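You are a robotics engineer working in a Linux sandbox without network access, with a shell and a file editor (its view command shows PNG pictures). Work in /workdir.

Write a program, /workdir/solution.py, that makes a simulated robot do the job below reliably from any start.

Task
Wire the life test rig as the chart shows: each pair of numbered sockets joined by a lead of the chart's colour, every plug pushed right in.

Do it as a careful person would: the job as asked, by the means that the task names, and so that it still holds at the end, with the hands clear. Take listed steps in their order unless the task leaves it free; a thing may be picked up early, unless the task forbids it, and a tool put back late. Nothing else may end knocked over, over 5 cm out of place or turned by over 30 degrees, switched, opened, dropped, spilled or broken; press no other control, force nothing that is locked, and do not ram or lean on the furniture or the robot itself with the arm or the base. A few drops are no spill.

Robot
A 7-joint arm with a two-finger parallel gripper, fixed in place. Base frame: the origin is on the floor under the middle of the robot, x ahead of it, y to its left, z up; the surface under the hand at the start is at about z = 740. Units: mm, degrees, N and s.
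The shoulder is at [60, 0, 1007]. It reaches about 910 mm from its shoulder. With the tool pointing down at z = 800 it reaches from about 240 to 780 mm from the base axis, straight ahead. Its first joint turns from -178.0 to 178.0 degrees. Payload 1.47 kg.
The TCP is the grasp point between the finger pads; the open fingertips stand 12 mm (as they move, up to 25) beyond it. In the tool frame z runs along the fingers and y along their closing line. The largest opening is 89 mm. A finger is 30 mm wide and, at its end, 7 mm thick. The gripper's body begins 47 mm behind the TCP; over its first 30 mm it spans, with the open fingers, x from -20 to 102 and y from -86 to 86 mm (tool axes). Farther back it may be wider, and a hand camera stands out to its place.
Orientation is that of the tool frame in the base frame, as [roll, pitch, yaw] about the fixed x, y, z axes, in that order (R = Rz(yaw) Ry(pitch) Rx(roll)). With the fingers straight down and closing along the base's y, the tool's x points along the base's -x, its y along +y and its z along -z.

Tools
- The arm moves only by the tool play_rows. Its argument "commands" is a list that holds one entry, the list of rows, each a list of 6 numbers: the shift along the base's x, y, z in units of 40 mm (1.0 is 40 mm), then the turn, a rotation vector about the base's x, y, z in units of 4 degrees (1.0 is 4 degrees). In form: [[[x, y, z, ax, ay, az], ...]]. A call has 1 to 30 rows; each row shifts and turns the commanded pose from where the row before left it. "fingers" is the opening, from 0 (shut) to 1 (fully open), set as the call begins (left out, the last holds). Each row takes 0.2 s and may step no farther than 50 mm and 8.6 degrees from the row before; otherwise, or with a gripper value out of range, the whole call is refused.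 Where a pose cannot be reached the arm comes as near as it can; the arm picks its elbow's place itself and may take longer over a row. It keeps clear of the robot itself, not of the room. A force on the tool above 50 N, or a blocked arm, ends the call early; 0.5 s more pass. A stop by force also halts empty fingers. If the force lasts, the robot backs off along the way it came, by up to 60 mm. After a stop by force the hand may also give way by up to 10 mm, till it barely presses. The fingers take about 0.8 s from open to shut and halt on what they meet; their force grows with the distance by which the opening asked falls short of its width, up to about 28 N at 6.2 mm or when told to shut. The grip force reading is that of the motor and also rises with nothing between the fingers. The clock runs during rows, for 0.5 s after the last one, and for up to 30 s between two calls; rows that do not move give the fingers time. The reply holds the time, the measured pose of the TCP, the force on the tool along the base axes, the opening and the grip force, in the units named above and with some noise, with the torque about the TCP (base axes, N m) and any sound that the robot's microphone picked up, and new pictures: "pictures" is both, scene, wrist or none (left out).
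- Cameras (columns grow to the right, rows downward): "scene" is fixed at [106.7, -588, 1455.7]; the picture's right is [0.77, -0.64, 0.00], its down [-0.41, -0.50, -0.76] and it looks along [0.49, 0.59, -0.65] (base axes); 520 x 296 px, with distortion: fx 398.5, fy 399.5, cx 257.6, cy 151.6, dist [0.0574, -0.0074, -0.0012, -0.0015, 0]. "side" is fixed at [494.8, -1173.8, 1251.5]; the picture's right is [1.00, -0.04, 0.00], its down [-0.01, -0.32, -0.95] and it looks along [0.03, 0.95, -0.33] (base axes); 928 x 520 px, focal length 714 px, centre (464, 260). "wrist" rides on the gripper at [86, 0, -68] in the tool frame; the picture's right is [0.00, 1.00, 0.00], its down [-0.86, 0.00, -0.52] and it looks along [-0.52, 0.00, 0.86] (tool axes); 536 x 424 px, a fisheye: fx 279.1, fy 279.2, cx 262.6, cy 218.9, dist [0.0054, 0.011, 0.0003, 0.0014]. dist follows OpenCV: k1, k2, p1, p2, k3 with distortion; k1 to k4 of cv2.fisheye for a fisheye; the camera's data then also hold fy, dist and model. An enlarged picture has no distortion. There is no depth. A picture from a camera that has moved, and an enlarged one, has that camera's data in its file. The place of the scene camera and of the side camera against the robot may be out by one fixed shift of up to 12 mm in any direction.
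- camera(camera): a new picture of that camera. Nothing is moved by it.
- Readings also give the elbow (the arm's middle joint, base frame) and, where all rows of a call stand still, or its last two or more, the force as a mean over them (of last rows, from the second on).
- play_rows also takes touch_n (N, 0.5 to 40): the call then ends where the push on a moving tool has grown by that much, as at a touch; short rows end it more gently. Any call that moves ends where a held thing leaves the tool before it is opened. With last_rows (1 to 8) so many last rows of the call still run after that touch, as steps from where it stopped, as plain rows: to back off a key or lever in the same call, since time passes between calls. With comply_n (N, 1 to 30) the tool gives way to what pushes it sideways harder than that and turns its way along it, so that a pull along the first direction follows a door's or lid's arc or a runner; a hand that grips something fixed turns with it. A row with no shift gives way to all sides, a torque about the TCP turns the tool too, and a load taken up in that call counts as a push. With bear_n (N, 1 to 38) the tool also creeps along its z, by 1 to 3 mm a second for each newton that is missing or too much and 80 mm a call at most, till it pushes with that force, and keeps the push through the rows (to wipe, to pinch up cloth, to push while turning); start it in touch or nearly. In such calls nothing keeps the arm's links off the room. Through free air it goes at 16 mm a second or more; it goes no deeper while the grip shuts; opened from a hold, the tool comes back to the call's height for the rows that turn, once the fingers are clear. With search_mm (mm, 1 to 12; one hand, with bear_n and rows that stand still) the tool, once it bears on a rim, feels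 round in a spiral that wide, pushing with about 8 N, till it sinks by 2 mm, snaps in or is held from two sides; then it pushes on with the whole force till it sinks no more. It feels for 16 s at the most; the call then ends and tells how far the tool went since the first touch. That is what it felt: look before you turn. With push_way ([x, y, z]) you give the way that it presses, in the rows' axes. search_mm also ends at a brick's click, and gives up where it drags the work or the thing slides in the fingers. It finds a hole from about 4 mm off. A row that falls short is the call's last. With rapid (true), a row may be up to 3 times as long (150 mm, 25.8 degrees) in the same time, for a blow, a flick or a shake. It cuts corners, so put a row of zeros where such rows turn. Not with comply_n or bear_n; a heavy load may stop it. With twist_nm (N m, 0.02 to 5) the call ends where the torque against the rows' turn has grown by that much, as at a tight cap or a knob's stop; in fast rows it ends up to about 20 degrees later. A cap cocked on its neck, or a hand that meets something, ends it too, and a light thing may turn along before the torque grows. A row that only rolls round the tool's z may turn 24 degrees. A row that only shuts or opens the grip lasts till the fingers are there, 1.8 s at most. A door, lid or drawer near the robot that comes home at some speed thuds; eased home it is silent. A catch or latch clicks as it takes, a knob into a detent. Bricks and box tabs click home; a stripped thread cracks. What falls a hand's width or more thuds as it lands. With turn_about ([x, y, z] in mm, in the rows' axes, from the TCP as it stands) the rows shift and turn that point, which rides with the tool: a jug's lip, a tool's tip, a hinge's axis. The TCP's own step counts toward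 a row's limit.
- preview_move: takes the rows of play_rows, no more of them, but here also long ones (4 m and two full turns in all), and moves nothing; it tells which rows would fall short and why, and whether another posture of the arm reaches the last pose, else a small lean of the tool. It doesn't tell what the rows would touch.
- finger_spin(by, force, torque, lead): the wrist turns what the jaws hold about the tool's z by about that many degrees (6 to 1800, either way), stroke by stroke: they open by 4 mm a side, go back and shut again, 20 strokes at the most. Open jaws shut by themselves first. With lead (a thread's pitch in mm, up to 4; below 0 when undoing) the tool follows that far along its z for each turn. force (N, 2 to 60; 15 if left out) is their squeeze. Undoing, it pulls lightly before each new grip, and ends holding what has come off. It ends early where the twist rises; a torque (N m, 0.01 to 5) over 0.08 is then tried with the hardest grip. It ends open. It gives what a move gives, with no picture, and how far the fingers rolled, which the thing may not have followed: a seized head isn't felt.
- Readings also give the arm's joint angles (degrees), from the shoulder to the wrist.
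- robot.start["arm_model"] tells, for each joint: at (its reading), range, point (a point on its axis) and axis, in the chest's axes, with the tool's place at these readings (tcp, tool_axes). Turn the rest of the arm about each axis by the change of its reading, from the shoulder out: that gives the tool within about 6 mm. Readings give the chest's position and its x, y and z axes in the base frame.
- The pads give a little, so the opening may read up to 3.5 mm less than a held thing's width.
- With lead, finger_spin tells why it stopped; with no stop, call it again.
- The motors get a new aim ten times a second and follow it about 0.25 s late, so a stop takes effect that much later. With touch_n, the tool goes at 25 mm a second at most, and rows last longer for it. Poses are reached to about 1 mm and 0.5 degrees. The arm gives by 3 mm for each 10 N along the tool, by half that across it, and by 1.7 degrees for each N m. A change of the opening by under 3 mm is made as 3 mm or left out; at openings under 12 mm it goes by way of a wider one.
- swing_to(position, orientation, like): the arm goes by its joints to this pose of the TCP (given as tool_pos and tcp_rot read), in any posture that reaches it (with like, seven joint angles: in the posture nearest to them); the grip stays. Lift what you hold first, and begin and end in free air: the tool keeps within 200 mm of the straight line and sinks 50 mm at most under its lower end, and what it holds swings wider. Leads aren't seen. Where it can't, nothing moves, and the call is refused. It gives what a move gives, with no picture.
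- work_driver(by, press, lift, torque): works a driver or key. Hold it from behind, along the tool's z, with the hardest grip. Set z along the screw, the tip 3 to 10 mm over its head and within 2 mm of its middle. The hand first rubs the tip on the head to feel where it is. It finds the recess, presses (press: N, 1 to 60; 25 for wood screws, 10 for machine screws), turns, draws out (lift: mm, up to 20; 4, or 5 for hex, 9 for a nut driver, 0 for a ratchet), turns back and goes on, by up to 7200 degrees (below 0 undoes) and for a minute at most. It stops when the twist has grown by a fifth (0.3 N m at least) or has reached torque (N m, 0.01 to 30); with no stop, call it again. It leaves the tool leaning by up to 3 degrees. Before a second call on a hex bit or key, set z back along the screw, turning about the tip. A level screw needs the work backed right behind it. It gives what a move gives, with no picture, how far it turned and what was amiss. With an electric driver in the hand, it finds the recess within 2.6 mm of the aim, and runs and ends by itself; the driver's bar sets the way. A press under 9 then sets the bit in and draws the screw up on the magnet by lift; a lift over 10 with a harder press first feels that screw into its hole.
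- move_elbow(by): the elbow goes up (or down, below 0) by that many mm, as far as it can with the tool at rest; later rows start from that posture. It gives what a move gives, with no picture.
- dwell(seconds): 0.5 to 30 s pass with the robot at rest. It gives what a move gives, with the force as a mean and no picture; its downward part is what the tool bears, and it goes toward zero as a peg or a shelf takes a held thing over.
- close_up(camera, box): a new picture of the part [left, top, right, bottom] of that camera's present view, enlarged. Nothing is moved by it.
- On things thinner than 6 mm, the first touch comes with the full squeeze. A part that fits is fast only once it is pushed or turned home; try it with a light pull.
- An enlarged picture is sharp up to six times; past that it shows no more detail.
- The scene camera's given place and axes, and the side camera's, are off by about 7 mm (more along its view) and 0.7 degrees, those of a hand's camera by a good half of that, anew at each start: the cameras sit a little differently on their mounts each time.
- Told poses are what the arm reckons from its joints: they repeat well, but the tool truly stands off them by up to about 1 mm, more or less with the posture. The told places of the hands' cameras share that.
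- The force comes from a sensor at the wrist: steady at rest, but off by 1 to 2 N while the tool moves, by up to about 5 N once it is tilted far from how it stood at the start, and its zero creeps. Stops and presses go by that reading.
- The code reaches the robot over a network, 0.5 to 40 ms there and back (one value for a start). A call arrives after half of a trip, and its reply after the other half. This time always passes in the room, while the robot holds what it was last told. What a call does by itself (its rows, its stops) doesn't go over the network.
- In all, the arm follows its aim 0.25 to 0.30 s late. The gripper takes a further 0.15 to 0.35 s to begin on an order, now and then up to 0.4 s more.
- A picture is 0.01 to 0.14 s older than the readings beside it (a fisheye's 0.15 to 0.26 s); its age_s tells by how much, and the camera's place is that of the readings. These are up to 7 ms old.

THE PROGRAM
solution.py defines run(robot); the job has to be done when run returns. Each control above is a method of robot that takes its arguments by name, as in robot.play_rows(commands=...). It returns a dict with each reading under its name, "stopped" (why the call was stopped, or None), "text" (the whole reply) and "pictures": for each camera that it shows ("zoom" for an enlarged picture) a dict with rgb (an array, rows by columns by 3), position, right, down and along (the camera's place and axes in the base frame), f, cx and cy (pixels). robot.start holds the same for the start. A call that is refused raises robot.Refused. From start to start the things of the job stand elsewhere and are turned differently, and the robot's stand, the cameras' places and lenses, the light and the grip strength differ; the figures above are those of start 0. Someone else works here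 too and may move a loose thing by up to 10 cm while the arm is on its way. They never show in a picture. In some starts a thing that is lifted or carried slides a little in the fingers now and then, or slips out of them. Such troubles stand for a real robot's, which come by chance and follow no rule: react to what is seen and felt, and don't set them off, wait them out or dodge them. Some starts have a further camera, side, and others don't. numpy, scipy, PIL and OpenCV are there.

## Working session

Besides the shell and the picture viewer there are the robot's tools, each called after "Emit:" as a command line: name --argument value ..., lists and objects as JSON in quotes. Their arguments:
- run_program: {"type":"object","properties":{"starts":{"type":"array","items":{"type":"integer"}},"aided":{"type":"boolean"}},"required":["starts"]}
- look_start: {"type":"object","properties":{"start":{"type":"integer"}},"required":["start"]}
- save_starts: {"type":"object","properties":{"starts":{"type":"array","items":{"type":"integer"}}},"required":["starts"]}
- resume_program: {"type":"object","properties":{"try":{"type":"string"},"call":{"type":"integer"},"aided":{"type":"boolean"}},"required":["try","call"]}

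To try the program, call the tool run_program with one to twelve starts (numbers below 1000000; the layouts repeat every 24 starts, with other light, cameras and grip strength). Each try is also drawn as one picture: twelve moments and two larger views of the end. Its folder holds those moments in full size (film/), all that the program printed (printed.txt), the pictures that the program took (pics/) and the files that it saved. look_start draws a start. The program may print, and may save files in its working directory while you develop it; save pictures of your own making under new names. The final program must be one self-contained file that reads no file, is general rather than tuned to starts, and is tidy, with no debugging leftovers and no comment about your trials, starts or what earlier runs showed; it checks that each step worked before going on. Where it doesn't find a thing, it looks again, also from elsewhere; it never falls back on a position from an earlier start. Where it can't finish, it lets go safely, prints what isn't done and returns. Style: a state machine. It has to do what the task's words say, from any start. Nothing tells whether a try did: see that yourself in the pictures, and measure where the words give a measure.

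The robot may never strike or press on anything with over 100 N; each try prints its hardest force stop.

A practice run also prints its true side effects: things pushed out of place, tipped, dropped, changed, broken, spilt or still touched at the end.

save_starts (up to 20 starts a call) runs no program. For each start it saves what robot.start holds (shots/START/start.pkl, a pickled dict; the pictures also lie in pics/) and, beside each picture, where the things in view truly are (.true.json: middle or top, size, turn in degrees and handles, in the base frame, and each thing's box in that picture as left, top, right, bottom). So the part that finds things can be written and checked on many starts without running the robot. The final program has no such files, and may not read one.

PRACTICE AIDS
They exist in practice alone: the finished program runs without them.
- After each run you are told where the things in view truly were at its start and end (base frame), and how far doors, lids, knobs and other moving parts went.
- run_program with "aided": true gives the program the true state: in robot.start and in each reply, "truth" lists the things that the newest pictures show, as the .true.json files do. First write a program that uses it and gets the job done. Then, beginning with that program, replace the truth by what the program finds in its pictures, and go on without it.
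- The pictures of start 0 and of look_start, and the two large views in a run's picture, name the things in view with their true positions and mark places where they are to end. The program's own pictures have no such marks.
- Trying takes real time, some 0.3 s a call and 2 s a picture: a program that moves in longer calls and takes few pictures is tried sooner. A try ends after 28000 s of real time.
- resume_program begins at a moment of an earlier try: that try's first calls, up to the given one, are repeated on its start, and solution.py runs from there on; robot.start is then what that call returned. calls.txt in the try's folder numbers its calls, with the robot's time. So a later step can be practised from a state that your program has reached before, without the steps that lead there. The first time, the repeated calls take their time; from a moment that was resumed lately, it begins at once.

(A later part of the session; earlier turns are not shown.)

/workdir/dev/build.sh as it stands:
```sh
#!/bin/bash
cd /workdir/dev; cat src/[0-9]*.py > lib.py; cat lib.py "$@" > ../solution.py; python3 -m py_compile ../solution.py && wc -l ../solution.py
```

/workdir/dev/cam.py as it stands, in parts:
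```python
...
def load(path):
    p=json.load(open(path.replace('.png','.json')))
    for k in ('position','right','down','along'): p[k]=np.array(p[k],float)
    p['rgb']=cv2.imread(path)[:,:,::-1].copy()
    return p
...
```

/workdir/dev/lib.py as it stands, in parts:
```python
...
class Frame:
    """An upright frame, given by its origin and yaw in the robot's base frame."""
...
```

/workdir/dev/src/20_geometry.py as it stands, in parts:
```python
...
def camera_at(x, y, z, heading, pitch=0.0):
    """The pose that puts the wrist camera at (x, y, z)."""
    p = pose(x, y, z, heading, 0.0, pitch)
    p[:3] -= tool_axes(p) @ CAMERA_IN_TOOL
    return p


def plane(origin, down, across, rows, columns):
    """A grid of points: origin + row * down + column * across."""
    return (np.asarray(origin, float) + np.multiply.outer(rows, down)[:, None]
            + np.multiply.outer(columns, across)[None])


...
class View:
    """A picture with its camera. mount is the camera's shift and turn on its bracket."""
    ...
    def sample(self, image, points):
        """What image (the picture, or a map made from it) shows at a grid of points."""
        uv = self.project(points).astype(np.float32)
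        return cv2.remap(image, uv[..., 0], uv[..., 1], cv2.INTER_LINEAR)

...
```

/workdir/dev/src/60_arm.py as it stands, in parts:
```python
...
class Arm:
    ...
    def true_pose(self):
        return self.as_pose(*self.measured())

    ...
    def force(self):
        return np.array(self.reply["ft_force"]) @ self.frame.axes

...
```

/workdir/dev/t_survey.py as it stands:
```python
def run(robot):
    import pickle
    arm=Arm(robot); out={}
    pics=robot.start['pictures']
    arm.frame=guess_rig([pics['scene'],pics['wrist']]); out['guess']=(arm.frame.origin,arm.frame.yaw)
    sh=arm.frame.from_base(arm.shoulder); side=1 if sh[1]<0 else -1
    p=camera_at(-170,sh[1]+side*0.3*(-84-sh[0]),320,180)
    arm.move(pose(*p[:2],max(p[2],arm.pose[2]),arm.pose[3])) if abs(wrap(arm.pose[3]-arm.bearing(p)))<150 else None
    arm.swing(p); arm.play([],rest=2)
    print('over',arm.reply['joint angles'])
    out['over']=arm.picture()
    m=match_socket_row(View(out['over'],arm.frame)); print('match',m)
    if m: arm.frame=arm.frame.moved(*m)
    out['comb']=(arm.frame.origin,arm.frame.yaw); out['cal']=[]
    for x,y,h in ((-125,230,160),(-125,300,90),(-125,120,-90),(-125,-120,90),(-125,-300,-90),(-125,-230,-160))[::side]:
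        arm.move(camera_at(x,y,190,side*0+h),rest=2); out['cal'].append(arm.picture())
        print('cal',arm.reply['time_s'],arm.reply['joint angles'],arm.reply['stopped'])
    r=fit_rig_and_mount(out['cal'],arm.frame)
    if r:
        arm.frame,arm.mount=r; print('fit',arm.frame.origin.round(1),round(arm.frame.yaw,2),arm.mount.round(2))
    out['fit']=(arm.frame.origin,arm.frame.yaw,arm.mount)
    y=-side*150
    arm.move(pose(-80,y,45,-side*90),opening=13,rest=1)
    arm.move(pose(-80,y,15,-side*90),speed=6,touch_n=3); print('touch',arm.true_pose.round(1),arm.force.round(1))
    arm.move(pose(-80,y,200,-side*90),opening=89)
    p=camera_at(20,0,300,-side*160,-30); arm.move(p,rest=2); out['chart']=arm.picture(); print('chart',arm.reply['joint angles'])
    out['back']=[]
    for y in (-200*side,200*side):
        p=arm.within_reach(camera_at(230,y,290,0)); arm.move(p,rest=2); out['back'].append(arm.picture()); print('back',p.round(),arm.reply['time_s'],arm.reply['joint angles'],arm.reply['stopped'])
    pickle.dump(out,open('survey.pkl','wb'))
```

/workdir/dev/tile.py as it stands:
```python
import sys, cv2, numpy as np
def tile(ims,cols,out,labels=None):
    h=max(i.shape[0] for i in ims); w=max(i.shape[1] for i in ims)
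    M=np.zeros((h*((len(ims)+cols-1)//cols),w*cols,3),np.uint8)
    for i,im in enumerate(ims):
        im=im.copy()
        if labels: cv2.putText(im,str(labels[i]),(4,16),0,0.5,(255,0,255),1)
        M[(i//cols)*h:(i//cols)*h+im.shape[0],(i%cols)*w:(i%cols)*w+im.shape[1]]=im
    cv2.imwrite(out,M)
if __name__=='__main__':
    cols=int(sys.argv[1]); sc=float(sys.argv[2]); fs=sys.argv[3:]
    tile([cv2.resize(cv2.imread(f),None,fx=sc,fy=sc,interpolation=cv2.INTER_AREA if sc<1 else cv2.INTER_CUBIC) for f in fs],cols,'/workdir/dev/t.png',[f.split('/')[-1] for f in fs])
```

View /workdir/dev/t.png

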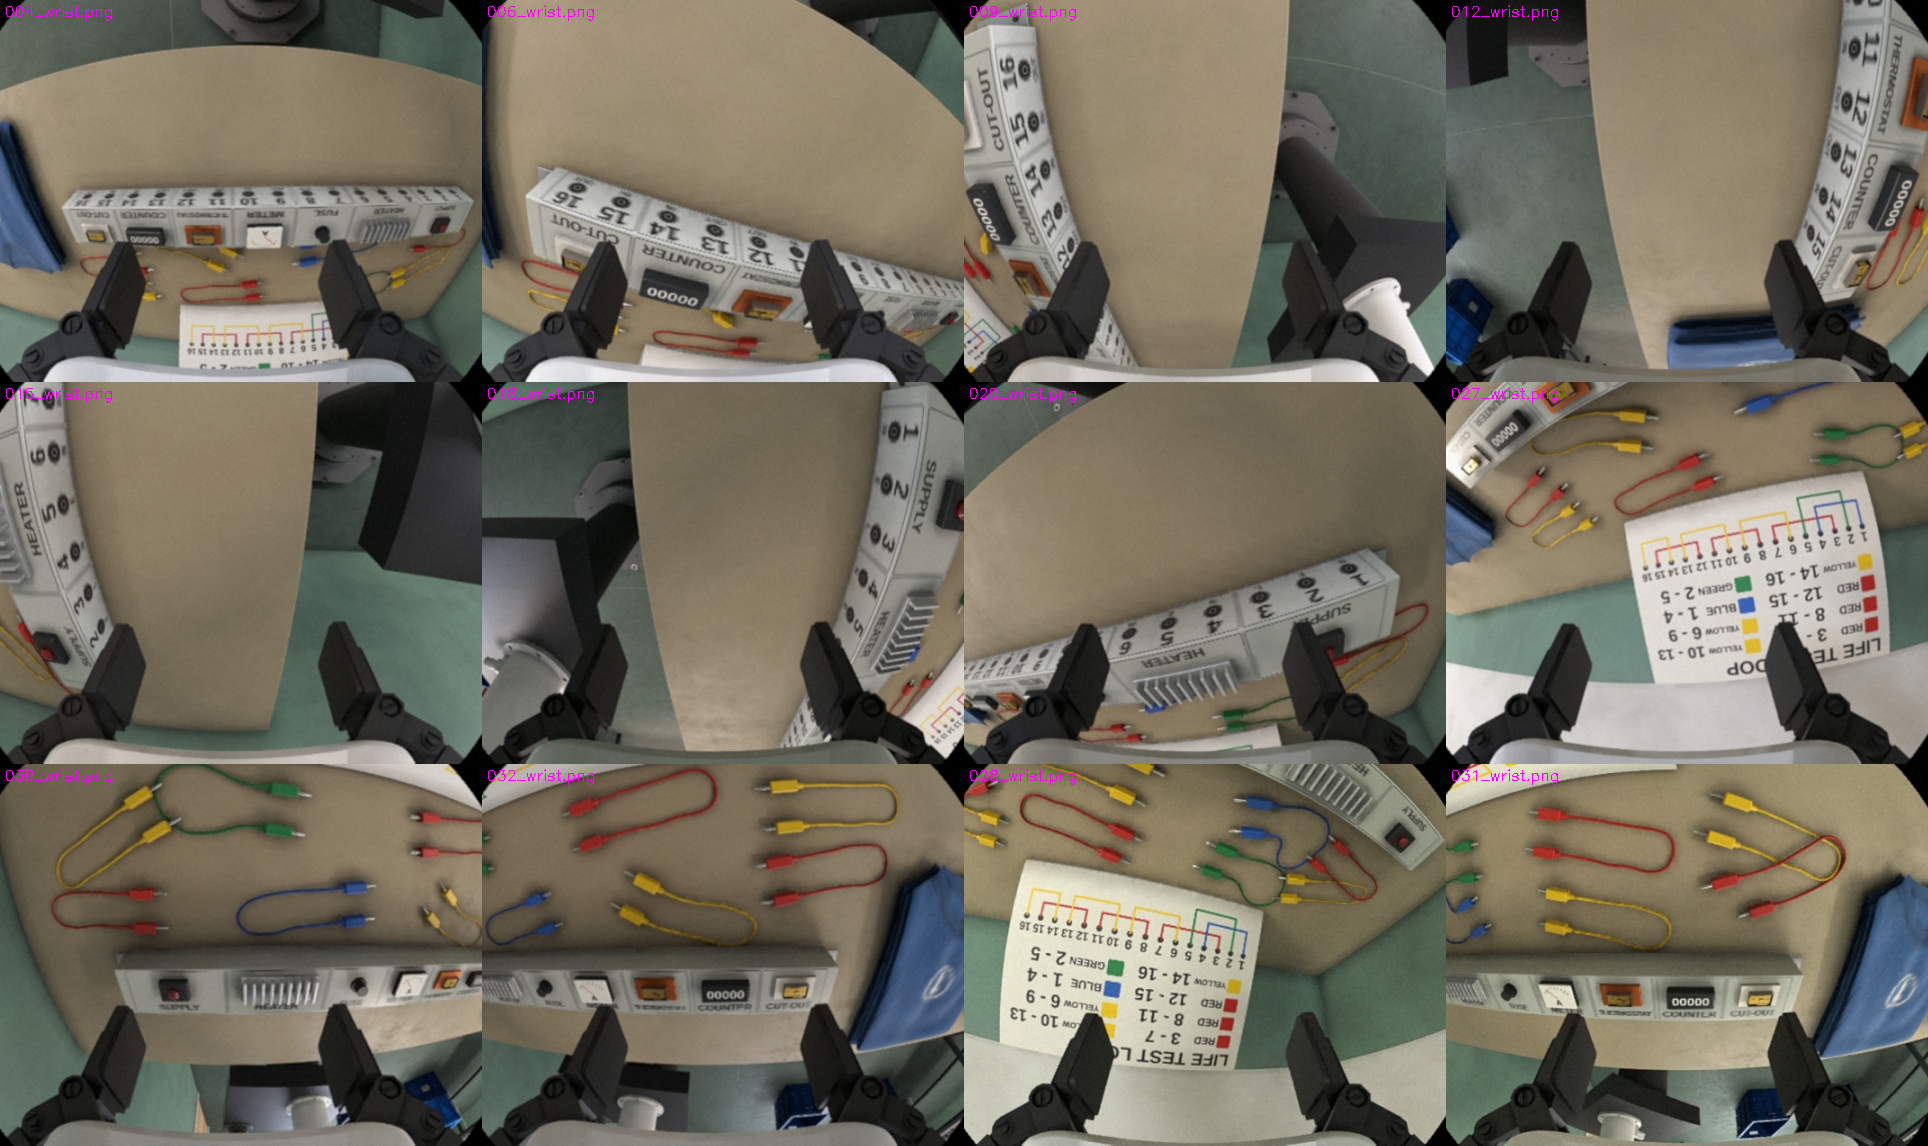

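```bash
cd /workdir/dev; python3 - <<'E'
s=open('t_survey.py').read()
s=s.replace("((-125,230,160),(-125,300,90),(-125,120,-90),(-125,-120,90),(-125,-300,-90),(-125,-230,-160))","((-125,230,160),(-125,300,90),(-125,-120,90),(-125,120,-90),(-125,-300,-90),(-125,-230,-160))")
s=s.replace("camera_at(230,y,290,0)","camera_at(190,y,300,0,16)")
s=s.replace("        print('cal',arm.reply['time_s'],arm.reply['joint angles'],arm.reply['stopped'])\n","")
s=s.replace("print('over',arm.reply['joint angles'])","").replace("; print('match',m)","").replace("; print('chart',arm.reply['joint angles'])","").replace("; print('back',p.round(),arm.reply['time_s'],arm.reply['joint angles'],arm.reply['stopped'])","")
s=s.replace("arm.true_pose.round(1),arm.force.round(1)","arm.true_pose[2].round(1),m is not None")
open('t_survey.py','w').write(s)
E
./build.sh t_survey.py
```

```text
398 ../solution.py
```

Emit:
run_program --starts '[4,6,7,8,10,12,15,21]'

```text
start 4: the program ran to its end; ended at 47 s after 24 calls; force stops 0; side effects: none; picture: runs/012_start4/film.png
truly, at the start (base frame, mm): red test lead middle [600.0, 362.0, 743.0]; red plug middle [603.0, 260.0, 746.0], turned -165.0 degrees; red plug middle [647.0, 271.0, 746.0], turned -165.0 degrees; red test lead middle [731.0, -181.0, 743.0]; red plug middle [679.0, -93.0, 746.0], turned 18.0 degrees; red plug middle [722.0, -79.0, 746.0], turned 18.0 degrees; red test lead middle [647.0, -328.0, 743.0]; red plug middle [580.0, -252.0, 746.0], turned 28.0 degrees; red plug middle [620.0, -230.0, 746.0], turned 28.0 degrees; yellow test lead middle [703.0, 404.0, 743.0]; yellow plug middle [701.0, 302.0, 746.0], turned -168.0 degrees; yellow plug middle [746.0, 312.0, 746.0], turned -168.0 degrees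; yellow test lead middle [605.0, -158.0, 743.0]; yellow plug middle [593.0, -57.0, 746.0], turned -6.0 degrees; yellow plug middle [638.0, -62.0, 746.0], turned -6.0 degrees; yellow test lead middle [691.0, -344.0, 744.0]
truly, at the end (base frame, mm): red test lead middle [600.0, 362.0, 743.0]; red plug middle [603.0, 260.0, 746.0], turned -165.0 degrees; red plug middle [647.0, 271.0, 746.0], turned -165.0 degrees; red test lead middle [731.0, -181.0, 743.0]; red plug middle [679.0, -93.0, 746.0], turned 18.0 degrees; red plug middle [722.0, -79.0, 746.0], turned 18.0 degrees; red test lead middle [647.0, -328.0, 743.0]; red plug middle [580.0, -252.0, 746.0], turned 28.0 degrees; red plug middle [620.0, -230.0, 746.0], turned 28.0 degrees; yellow test lead middle [703.0, 404.0, 743.0]; yellow plug middle [701.0, 302.0, 746.0], turned -168.0 degrees; yellow plug middle [746.0, 312.0, 746.0], turned -168.0 degrees; yellow test lead middle [605.0, -158.0, 743.0]; yellow plug middle [593.0, -57.0, 746.0], turned -6.0 degrees; yellow plug middle [638.0, -62.0, 746.0], turned -6.0 degrees; yellow test lead middle [691.0, -344.0, 744.0]
fit [462.5  10.9 740. ] -0.2 [ 1.82 -0.88 -0.12  0.23 -0.51 -0.04]
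touch 25.1 True

start 6: the program ran to its end; ended at 52 s after 24 calls; force stops 0; side effects: none; picture: runs/012_start6/film.png
truly, at the start (base frame, mm): red test lead middle [594.0, 416.0, 743.0]; red plug middle [572.0, 317.0, 746.0], turned -180.0 degrees; red plug middle [618.0, 317.0, 746.0], turned -180.0 degrees; red test lead middle [700.0, -136.0, 743.0]; red plug middle [671.0, -40.0, 746.0], turned 5.0 degrees; red plug middle [717.0, -36.0, 746.0], turned 5.0 degrees; red test lead middle [558.0, -240.0, 743.0]; red plug middle [563.0, -139.0, 746.0], turned -16.0 degrees; red plug middle [607.0, -151.0, 746.0], turned -16.0 degrees; yellow test lead middle [663.0, 432.0, 743.0]; yellow plug middle [678.0, 331.0, 746.0], turned -159.0 degrees; yellow plug middle [721.0, 347.0, 746.0], turned -159.0 degrees; yellow test lead middle [587.0, -77.0, 743.0]; yellow plug middle [583.0, 25.0, 746.0], turned -11.0 degrees; yellow plug middle [629.0, 16.0, 746.0], turned -11.0 degrees; yellow test lead middle [708.0, -302.0, 743.0]
truly, at the end (base frame, mm): red test lead middle [594.0, 416.0, 743.0]; red plug middle [572.0, 317.0, 746.0], turned -180.0 degrees; red plug middle [618.0, 317.0, 746.0], turned -180.0 degrees; red test lead middle [700.0, -136.0, 743.0]; red plug middle [671.0, -40.0, 746.0], turned 5.0 degrees; red plug middle [717.0, -36.0, 746.0], turned 5.0 degrees; red test lead middle [558.0, -240.0, 743.0]; red plug middle [563.0, -139.0, 746.0], turned -16.0 degrees; red plug middle [607.0, -151.0, 746.0], turned -16.0 degrees; yellow test lead middle [663.0, 432.0, 743.0]; yellow plug middle [678.0, 331.0, 746.0], turned -159.0 degrees; yellow plug middle [721.0, 347.0, 746.0], turned -159.0 degrees;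 yellow test lead middle [587.0, -77.0, 743.0]; yellow plug middle [583.0, 25.0, 746.0], turned -11.0 degrees; yellow plug middle [629.0, 16.0, 746.0], turned -11.0 degrees; yellow test lead middle [708.0, -302.0, 743.0]
fit [453.5  93.1 740. ] -0.56 [-0.6   1.75 -2.61 -0.17 -0.22 -0.16]
touch 25.4 True

start 7: the program ran to its end; ended at 53 s after 24 calls; force stops 0; side effects: none; picture: runs/012_start7/film.png
truly, at the start (base frame, mm): red test lead middle [606.0, 364.0, 743.0]; red plug middle [585.0, 267.0, 746.0], turned 174.0 degrees; red plug middle [631.0, 263.0, 746.0], turned 175.0 degrees; red test lead middle [601.0, -190.0, 743.0]; red plug middle [564.0, -92.0, 746.0], turned -1.0 degrees; red plug middle [610.0, -93.0, 746.0], turned -1.0 degrees; red test lead middle [578.0, -350.0, 743.0]; red plug middle [588.0, -249.0, 746.0], turned -19.0 degrees; red plug middle [632.0, -263.0, 746.0], turned -18.0 degrees; yellow test lead middle [550.0, 445.0, 743.0]; yellow plug middle [560.0, 343.0, 746.0], turned -161.0 degrees; yellow plug middle [604.0, 358.0, 747.0], turned -161.0 degrees; yellow test lead middle [610.0, -112.0, 743.0]; yellow plug middle [589.0, -13.0, 746.0], turned -1.0 degrees; yellow plug middle [635.0, -13.0, 746.0], turned -1.0 degrees; yellow test lead middle [747.0, -316.0, 743.0]
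truly, at the end (base frame, mm): red test lead middle [606.0, 364.0, 743.0]; red plug middle [585.0, 267.0, 746.0], turned 174.0 degrees; red plug middle [631.0, 263.0, 746.0], turned 175.0 degrees; red test lead middle [601.0, -190.0, 743.0]; red plug middle [564.0, -92.0, 746.0], turned -1.0 degrees; red plug middle [610.0, -93.0, 746.0], turned -1.0 degrees; red test lead middle [578.0, -350.0, 743.0]; red plug middle [588.0, -249.0, 746.0], turned -19.0 degrees; red plug middle [632.0, -263.0, 746.0], turned -18.0 degrees; yellow test lead middle [550.0, 445.0, 743.0]; yellow plug middle [560.0, 343.0, 746.0], turned -161.0 degrees; yellow plug middle [604.0, 358.0, 747.0], turned -161.0 degrees; yellow test lead middle [610.0, -112.0, 743.0]; yellow plug middle [589.0, -13.0, 746.0], turned -1.0 degrees; yellow plug middle [635.0, -13.0, 746.0], turned -1.0 degrees; yellow test lead middle [747.0, -316.0, 743.0]
fit [452.   15.1 740. ] 0.9 [-1.34  2.74  0.71  0.45  0.29  0.21]
touch 25.4 True

start 8: the program ran to its end; ended at 49 s after 24 calls; force stops 0; side effects: none; picture: runs/012_start8/film.png
truly, at the start (base frame, mm): red test lead middle [729.0, 359.0, 743.0]; red plug middle [653.0, 295.0, 746.0], turned 145.0 degrees; red plug middle [687.0, 263.0, 746.0], turned 146.0 degrees; red test lead middle [670.0, -196.0, 743.0]; red plug middle [698.0, -97.0, 746.0], turned -29.0 degrees; red plug middle [738.0, -120.0, 746.0], turned -29.0 degrees; red test lead middle [590.0, -357.0, 743.0]; red plug middle [592.0, -255.0, 746.0], turned -14.0 degrees; red plug middle [636.0, -266.0, 746.0], turned -14.0 degrees; yellow test lead middle [762.0, 365.0, 744.0]; yellow plug middle [731.0, 268.0, 747.0], turned 176.0 degrees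; yellow plug middle [777.0, 264.0, 746.0], turned 176.0 degrees; yellow test lead middle [605.0, -201.0, 744.0]; yellow plug middle [593.0, -105.0, 746.0], turned -2.0 degrees; yellow plug middle [639.0, -107.0, 746.0], turned -2.0 degrees; yellow test lead middle [812.0, -323.0, 743.0]
truly, at the end (base frame, mm): red test lead middle [729.0, 359.0, 743.0]; red plug middle [653.0, 295.0, 746.0], turned 145.0 degrees; red plug middle [687.0, 263.0, 746.0], turned 146.0 degrees; red test lead middle [670.0, -196.0, 743.0]; red plug middle [698.0, -97.0, 746.0], turned -29.0 degrees; red plug middle [738.0, -120.0, 746.0], turned -29.0 degrees; red test lead middle [590.0, -357.0, 743.0]; red plug middle [592.0, -255.0, 746.0], turned -14.0 degrees; red plug middle [636.0, -266.0, 746.0], turned -14.0 degrees; yellow test lead middle [762.0, 365.0, 744.0]; yellow plug middle [731.0, 268.0, 747.0], turned 176.0 degrees; yellow plug middle [777.0, 264.0, 746.0], turned 176.0 degrees; yellow test lead middle [605.0, -201.0, 744.0]; yellow plug middle [593.0, -105.0, 746.0], turned -2.0 degrees; yellow plug middle [639.0, -107.0, 746.0], turned -2.0 degrees; yellow test lead middle [812.0, -323.0, 743.0]
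fit [492.3  35.3 740. ] -4.46 [ 1.98  2.12  0.73  0.29 -0.27 -0.1 ]
touch 25.4 True

start 10: the program ran to its end; ended at 49 s after 24 calls; force stops 0; side effects: none; picture: runs/012_start10/film.png
truly, at the start (base frame, mm): red test lead middle [562.0, 462.0, 743.0]; red plug middle [588.0, 361.0, 746.0], turned -145.0 degrees; red plug middle [626.0, 387.0, 746.0], turned -145.0 degrees; red test lead middle [746.0, -30.0, 743.0]; red plug middle [705.0, 64.0, 746.0], turned 11.0 degrees; red plug middle [750.0, 72.0, 746.0], turned 11.0 degrees; red test lead middle [681.0, -238.0, 743.0]; red plug middle [626.0, -157.0, 746.0], turned 31.0 degrees; red plug middle [667.0, -134.0, 746.0], turned 28.0 degrees; yellow test lead middle [725.0, 474.0, 743.0]; yellow plug middle [726.0, 372.0, 746.0], turned -166.0 degrees; yellow plug middle [771.0, 382.0, 746.0], turned -166.0 degrees; yellow test lead middle [609.0, -97.0, 743.0]; yellow plug middle [607.0, 4.0, 746.0], turned -12.0 degrees; yellow plug middle [653.0, -3.0, 746.0], turned -11.0 degrees; yellow test lead middle [739.0, -306.0, 743.0]
truly, at the end (base frame, mm): red test lead middle [562.0, 462.0, 743.0]; red plug middle [588.0, 361.0, 746.0], turned -145.0 degrees; red plug middle [626.0, 387.0, 746.0], turned -145.0 degrees; red test lead middle [746.0, -30.0, 743.0]; red plug middle [705.0, 64.0, 746.0], turned 11.0 degrees; red plug middle [750.0, 72.0, 746.0], turned 11.0 degrees; red test lead middle [681.0, -238.0, 743.0]; red plug middle [626.0, -157.0, 746.0], turned 31.0 degrees; red plug middle [667.0, -134.0, 746.0], turned 28.0 degrees; yellow test lead middle [725.0, 474.0, 743.0]; yellow plug middle [726.0, 372.0, 746.0], turned -166.0 degrees; yellow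 plug middle [771.0, 382.0, 746.0], turned -166.0 degrees; yellow test lead middle [609.0, -97.0, 743.0]; yellow plug middle [607.0, 4.0, 746.0], turned -12.0 degrees; yellow plug middle [653.0, -3.0, 746.0], turned -11.0 degrees; yellow test lead middle [739.0, -306.0, 743.0]
fit [489.9  87.2 740. ] 3.14 [-2.16  0.39  0.14 -0.09  0.03  0.23]
touch 25.1 True

start 12: the program ran to its end; ended at 47 s after 24 calls; force stops 0; side effects: none; picture: runs/012_start12/film.png
truly, at the start (base frame, mm): red test lead middle [618.0, 439.0, 744.0]; red plug middle [562.0, 354.0, 746.0], turned 159.0 degrees; red plug middle [605.0, 338.0, 746.0], turned 160.0 degrees; red test lead middle [705.0, -126.0, 744.0]; red plug middle [692.0, -20.0, 746.0], turned -2.0 degrees; red plug middle [738.0, -35.0, 746.0], turned -2.0 degrees; red test lead middle [628.0, -253.0, 743.0]; red plug middle [595.0, -157.0, 746.0], turned 6.0 degrees; red plug middle [641.0, -152.0, 746.0], turned 6.0 degrees; yellow test lead middle [647.0, 462.0, 743.0]; yellow plug middle [644.0, 359.0, 747.0], turned -169.0 degrees; yellow plug middle [689.0, 368.0, 746.0], turned -169.0 degrees; yellow test lead middle [678.0, -136.0, 744.0]; yellow plug middle [613.0, -61.0, 746.0], turned 26.0 degrees; yellow plug middle [650.0, -36.0, 747.0], turned 27.0 degrees; yellow test lead middle [747.0, -298.0, 743.0]
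truly, at the end (base frame, mm): red test lead middle [618.0, 439.0, 744.0]; red plug middle [562.0, 354.0, 746.0], turned 159.0 degrees; red plug middle [605.0, 338.0, 746.0], turned 160.0 degrees; red test lead middle [705.0, -126.0, 744.0]; red plug middle [692.0, -20.0, 746.0], turned -2.0 degrees; red plug middle [738.0, -35.0, 746.0], turned -2.0 degrees; red test lead middle [628.0, -253.0, 743.0]; red plug middle [595.0, -157.0, 746.0], turned 6.0 degrees; red plug middle [641.0, -152.0, 746.0], turned 6.0 degrees; yellow test lead middle [647.0, 462.0, 743.0]; yellow plug middle [644.0, 359.0, 747.0], turned -169.0 degrees; yellow plug middle [689.0, 368.0, 746.0], turned -169.0 degrees; yellow test lead middle [678.0, -136.0, 744.0]; yellow plug middle [613.0, -61.0, 746.0], turned 26.0 degrees; yellow plug middle [650.0, -36.0, 747.0], turned 27.0 degrees; yellow test lead middle [747.0, -298.0, 743.0]
fit [461.5 105.9 740. ] 5.03 [ 5.75  0.82 -1.32  0.22  0.69  0.18]
touch 25.3 True

start 15: the program ran to its end; ended at 47 s after 24 calls; force stops 0; side effects: none; picture: runs/012_start15/film.png
truly, at the start (base frame, mm): red test lead middle [642.0, 330.0, 743.0]; red plug middle [613.0, 233.0, 746.0], turned 176.0 degrees; red plug middle [659.0, 230.0, 746.0], turned 176.0 degrees; red test lead middle [777.0, -69.0, 743.0]; red plug middle [744.0, 29.0, 746.0], turned 7.0 degrees; red plug middle [791.0, 32.0, 746.0], turned 4.0 degrees; red test lead middle [655.0, -296.0, 743.0]; red plug middle [661.0, -195.0, 746.0], turned -16.0 degrees; red plug middle [705.0, -207.0, 746.0], turned -16.0 degrees; yellow test lead middle [698.0, 473.0, 743.0]; yellow plug middle [699.0, 370.0, 746.0], turned -166.0 degrees; yellow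 plug middle [744.0, 382.0, 746.0], turned -166.0 degrees; yellow test lead middle [744.0, -91.0, 744.0]; yellow plug middle [674.0, -27.0, 746.0], turned 30.0 degrees; yellow plug middle [705.0, 10.0, 746.0], turned 28.0 degrees; yellow test lead middle [706.0, -169.0, 743.0]
truly, at the end (base frame, mm): red test lead middle [642.0, 330.0, 743.0]; red plug middle [613.0, 233.0, 746.0], turned 176.0 degrees; red plug middle [659.0, 230.0, 746.0], turned 176.0 degrees; red test lead middle [777.0, -69.0, 743.0]; red plug middle [744.0, 29.0, 746.0], turned 7.0 degrees; red plug middle [791.0, 32.0, 746.0], turned 4.0 degrees; red test lead middle [655.0, -296.0, 743.0]; red plug middle [661.0, -195.0, 746.0], turned -16.0 degrees; red plug middle [705.0, -207.0, 746.0], turned -16.0 degrees; yellow test lead middle [698.0, 473.0, 743.0]; yellow plug middle [699.0, 370.0, 746.0], turned -166.0 degrees; yellow plug middle [744.0, 382.0, 746.0], turned -166.0 degrees; yellow test lead middle [744.0, -91.0, 744.0]; yellow plug middle [674.0, -27.0, 746.0], turned 30.0 degrees; yellow plug middle [705.0, 10.0, 746.0], turned 28.0 degrees; yellow test lead middle [706.0, -169.0, 743.0]
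fit [520.5  62.1 740. ] 5.07 [ 1.18 -3.55  0.33  0.18  0.43 -0.44]
touch 25.9 True

start 21: the program ran to its end; ended at 47 s after 24 calls; force stops 0; side effects: none; picture: runs/012_start21/film.png
truly, at the start (base frame, mm): red test lead middle [605.0, 522.0, 743.0]; red plug middle [564.0, 429.0, 746.0], turned 169.0 degrees; red plug middle [609.0, 420.0, 746.0], turned 169.0 degrees; red test lead middle [700.0, -59.0, 743.0]; red plug middle [692.0, 43.0, 746.0], turned -9.0 degrees; red plug middle [737.0, 36.0, 746.0], turned -9.0 degrees; red test lead middle [589.0, -210.0, 743.0]; red plug middle [597.0, -109.0, 746.0], turned -17.0 degrees; red plug middle [641.0, -123.0, 746.0], turned -17.0 degrees; yellow test lead middle [692.0, 476.0, 743.0]; yellow plug middle [712.0, 376.0, 746.0], turned -156.0 degrees; yellow plug middle [753.0, 394.0, 746.0], turned -156.0 degrees; yellow test lead middle [575.0, -18.0, 743.0]; yellow plug middle [580.0, 85.0, 746.0], turned -18.0 degrees; yellow plug middle [624.0, 70.0, 746.0], turned -18.0 degrees; yellow test lead middle [720.0, -267.0, 743.0]
truly, at the end (base frame, mm): red test lead middle [605.0, 522.0, 743.0]; red plug middle [564.0, 429.0, 746.0], turned 169.0 degrees; red plug middle [609.0, 420.0, 746.0], turned 169.0 degrees; red test lead middle [700.0, -59.0, 743.0]; red plug middle [692.0, 43.0, 746.0], turned -9.0 degrees; red plug middle [737.0, 36.0, 746.0], turned -9.0 degrees; red test lead middle [589.0, -210.0, 743.0]; red plug middle [597.0, -109.0, 746.0], turned -17.0 degrees; red plug middle [641.0, -123.0, 746.0], turned -17.0 degrees; yellow test lead middle [692.0, 476.0, 743.0]; yellow plug middle [712.0, 376.0, 746.0], turned -156.0 degrees; yellow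 plug middle [753.0, 394.0, 746.0], turned -156.0 degrees; yellow test lead middle [575.0, -18.0, 743.0]; yellow plug middle [580.0, 85.0, 746.0], turned -18.0 degrees; yellow plug middle [624.0, 70.0, 746.0], turned -18.0 degrees; yellow test lead middle [720.0, -267.0, 743.0]
fit [461.6 117.6 740. ] 2.19 [ 1.67  2.95 -4.71  0.06 -0.16  0.35]
touch 25.1 True
```

```bash
cd /workdir/dev; cat > d1.py <<'E'
from lib import *
import pickle,glob
from tile import tile
def surveys(pat='012'):
    for R in sorted(glob.glob(f'/workdir/runs/{pat}_*'),key=lambda r:int(r.split('start')[1])):
        d=pickle.load(open(R+'/survey.pkl','rb')); o,y,m=d['fit']
        yield int(R.split('start')[1]),d,Frame(o,y),m
if __name__=='__main__':
    ims=[]
    for s,d,fr,m in surveys():
        ims+= [p['rgb'][:330,:,::-1] for p in d['back']]
    tile(ims,4,'t.png')
E
python3 d1.py
```

```text
(no output)
```

View /workdir/dev/t.png

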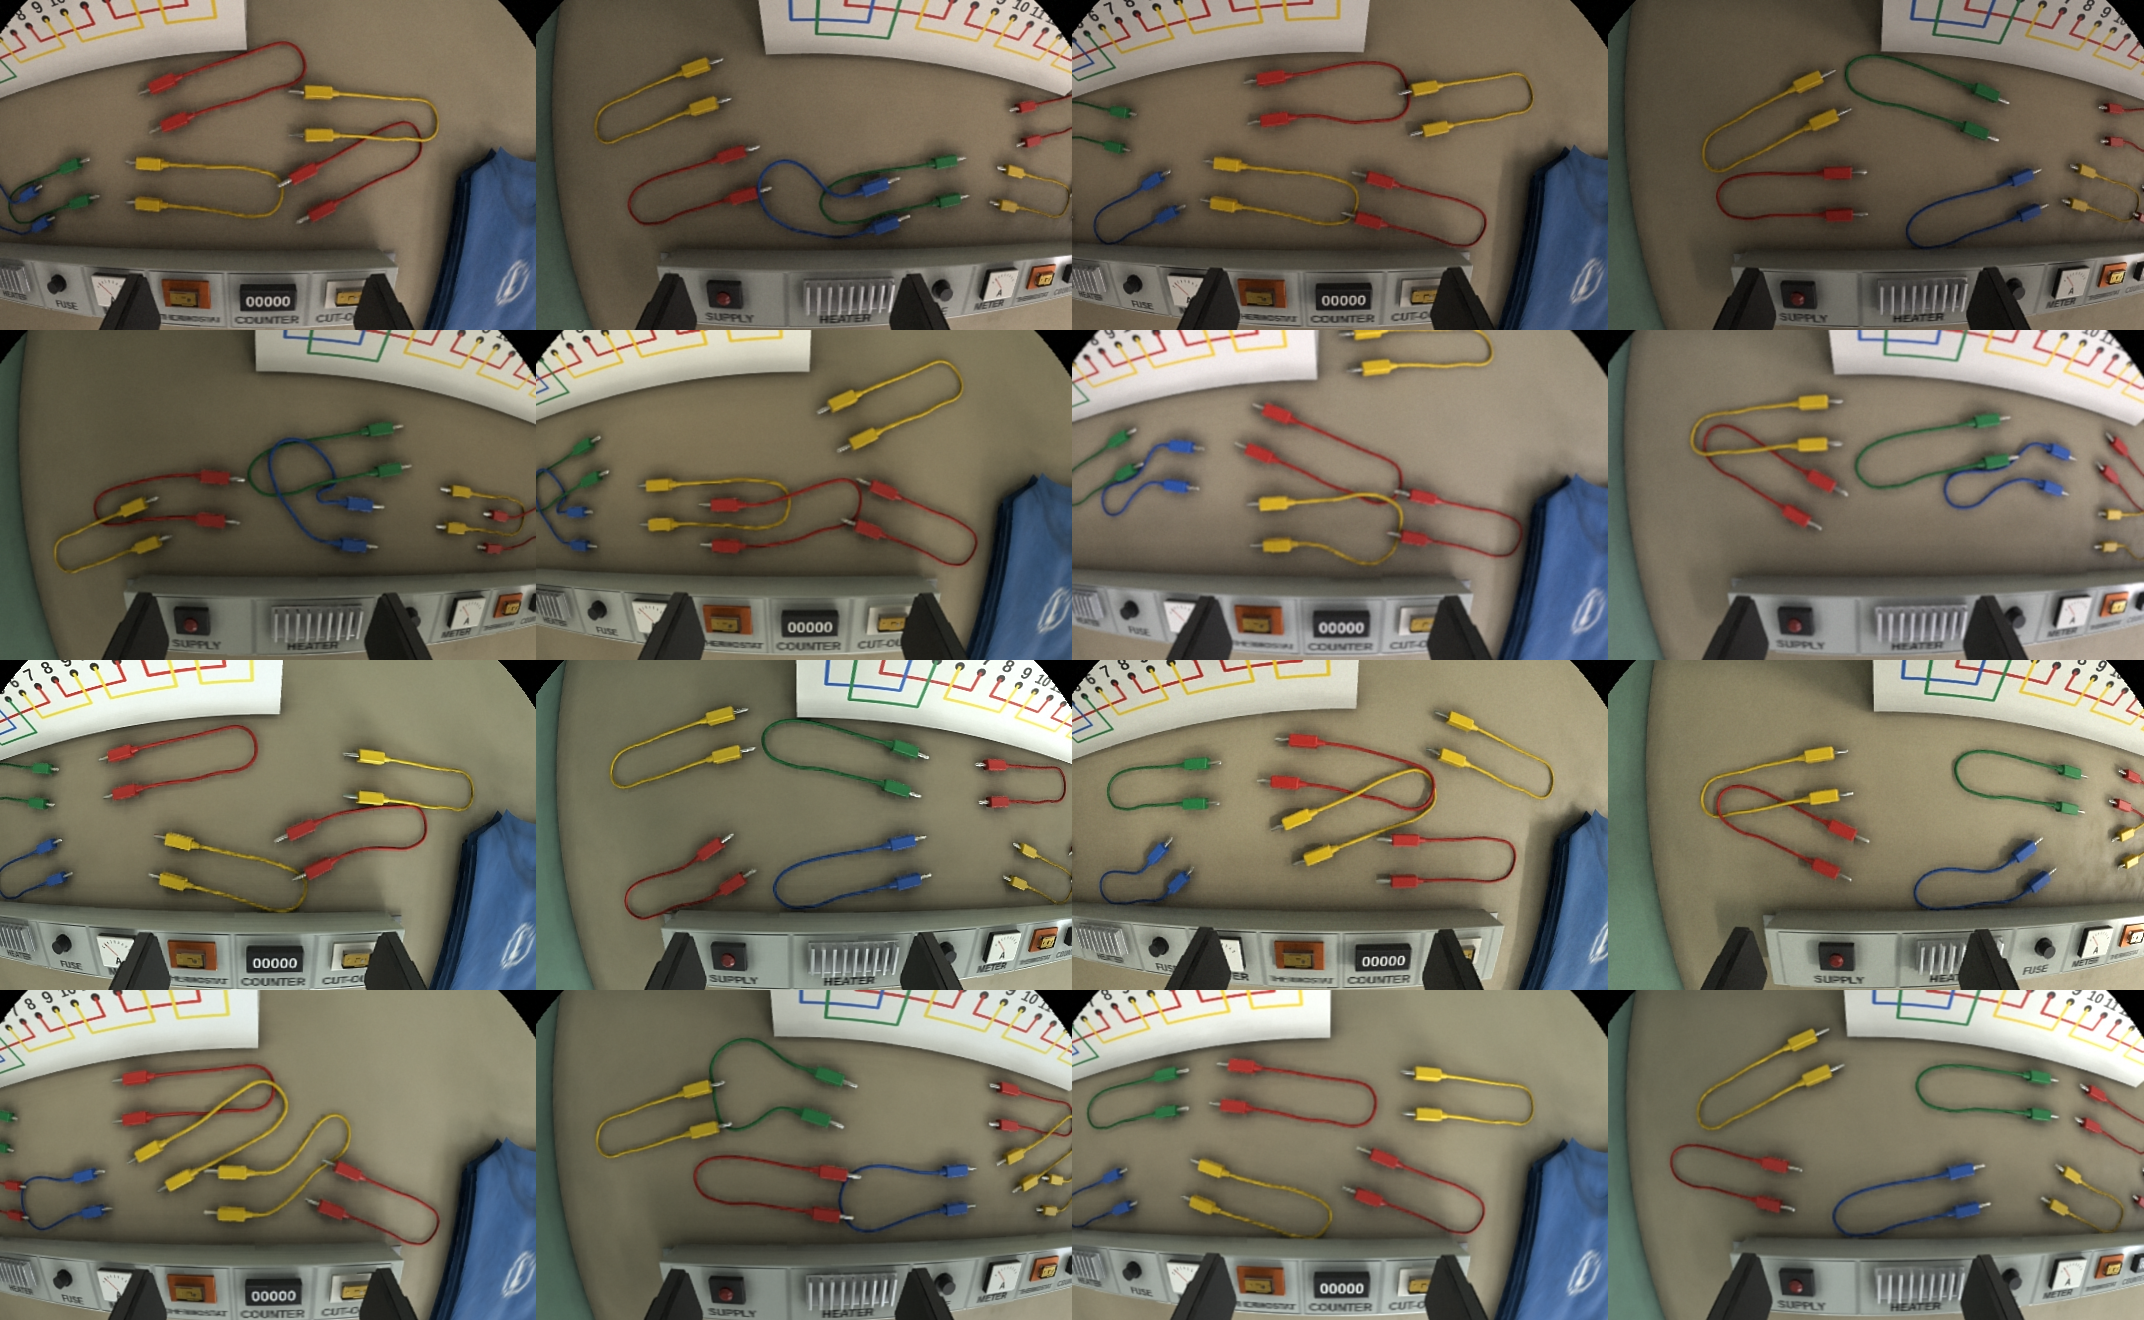

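```bash
cd /workdir/dev; cat > d2.py <<'E'
from d1 import *
ims=[]
for s,d,fr,m in surveys():
    H=np.zeros((300,300),np.float32)
    for p in d['back']:
        v=View(p,fr,m); G=plane([0,0,6],[1,0,0],[0,1,0],np.arange(80,270.),np.arange(-420,420.))
        o=v.sample(v.rgb,G).reshape(-1,3).astype(float); o=o[o.sum(1)>30]+4
        t=np.log(o[:,[0,2]]/o[:,[1]]); t0=np.median(t,0); print(s,t0.round(2),np.median(o,0))
        H+=np.histogram2d(*(t-t0).T[::-1],bins=300,range=[[-2,2],[-2,2]])[0]
    im=cv2.applyColorMap(np.clip(np.log1p(H)*80,0,255).astype(np.uint8),cv2.COLORMAP_INFERNO)
    for k in range(0,300,75): cv2.line(im,(k,0),(k,300),(90,90,90)); cv2.line(im,(0,k),(300,k),(90,90,90))
    ims.append(im)
tile(ims,4,'t.png')
E
python3 d2.py
```

```text
4 [ 0.13 -0.22] [110.  94.  73.]
4 [ 0.12 -0.22] [101.  89.  71.]
6 [ 0.14 -0.23] [106.  91.  71.]
6 [ 0.13 -0.22] [92. 81. 64.]
7 [ 0.08 -0.27] [88. 81. 61.]
7 [ 0.09 -0.26] [105.  94.  71.]
8 [ 0.09 -0.15] [131. 116. 100.]
8 [ 0.09 -0.15] [125. 115.  98.]
10 [ 0.04 -0.23] [123. 116.  91.]
10 [ 0.03 -0.22] [116. 112.  89.]
12 [ 0.07 -0.25] [137. 126.  97.]
12 [ 0.06 -0.24] [141. 132. 103.]
15 [ 0.05 -0.21] [122. 111.  87.]
15 [ 0.04 -0.21] [108. 102.  82.]
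21 [ 0.05 -0.2 ] [128. 119.  96.]
21 [ 0.05 -0.19] [121. 114.  94.]
```

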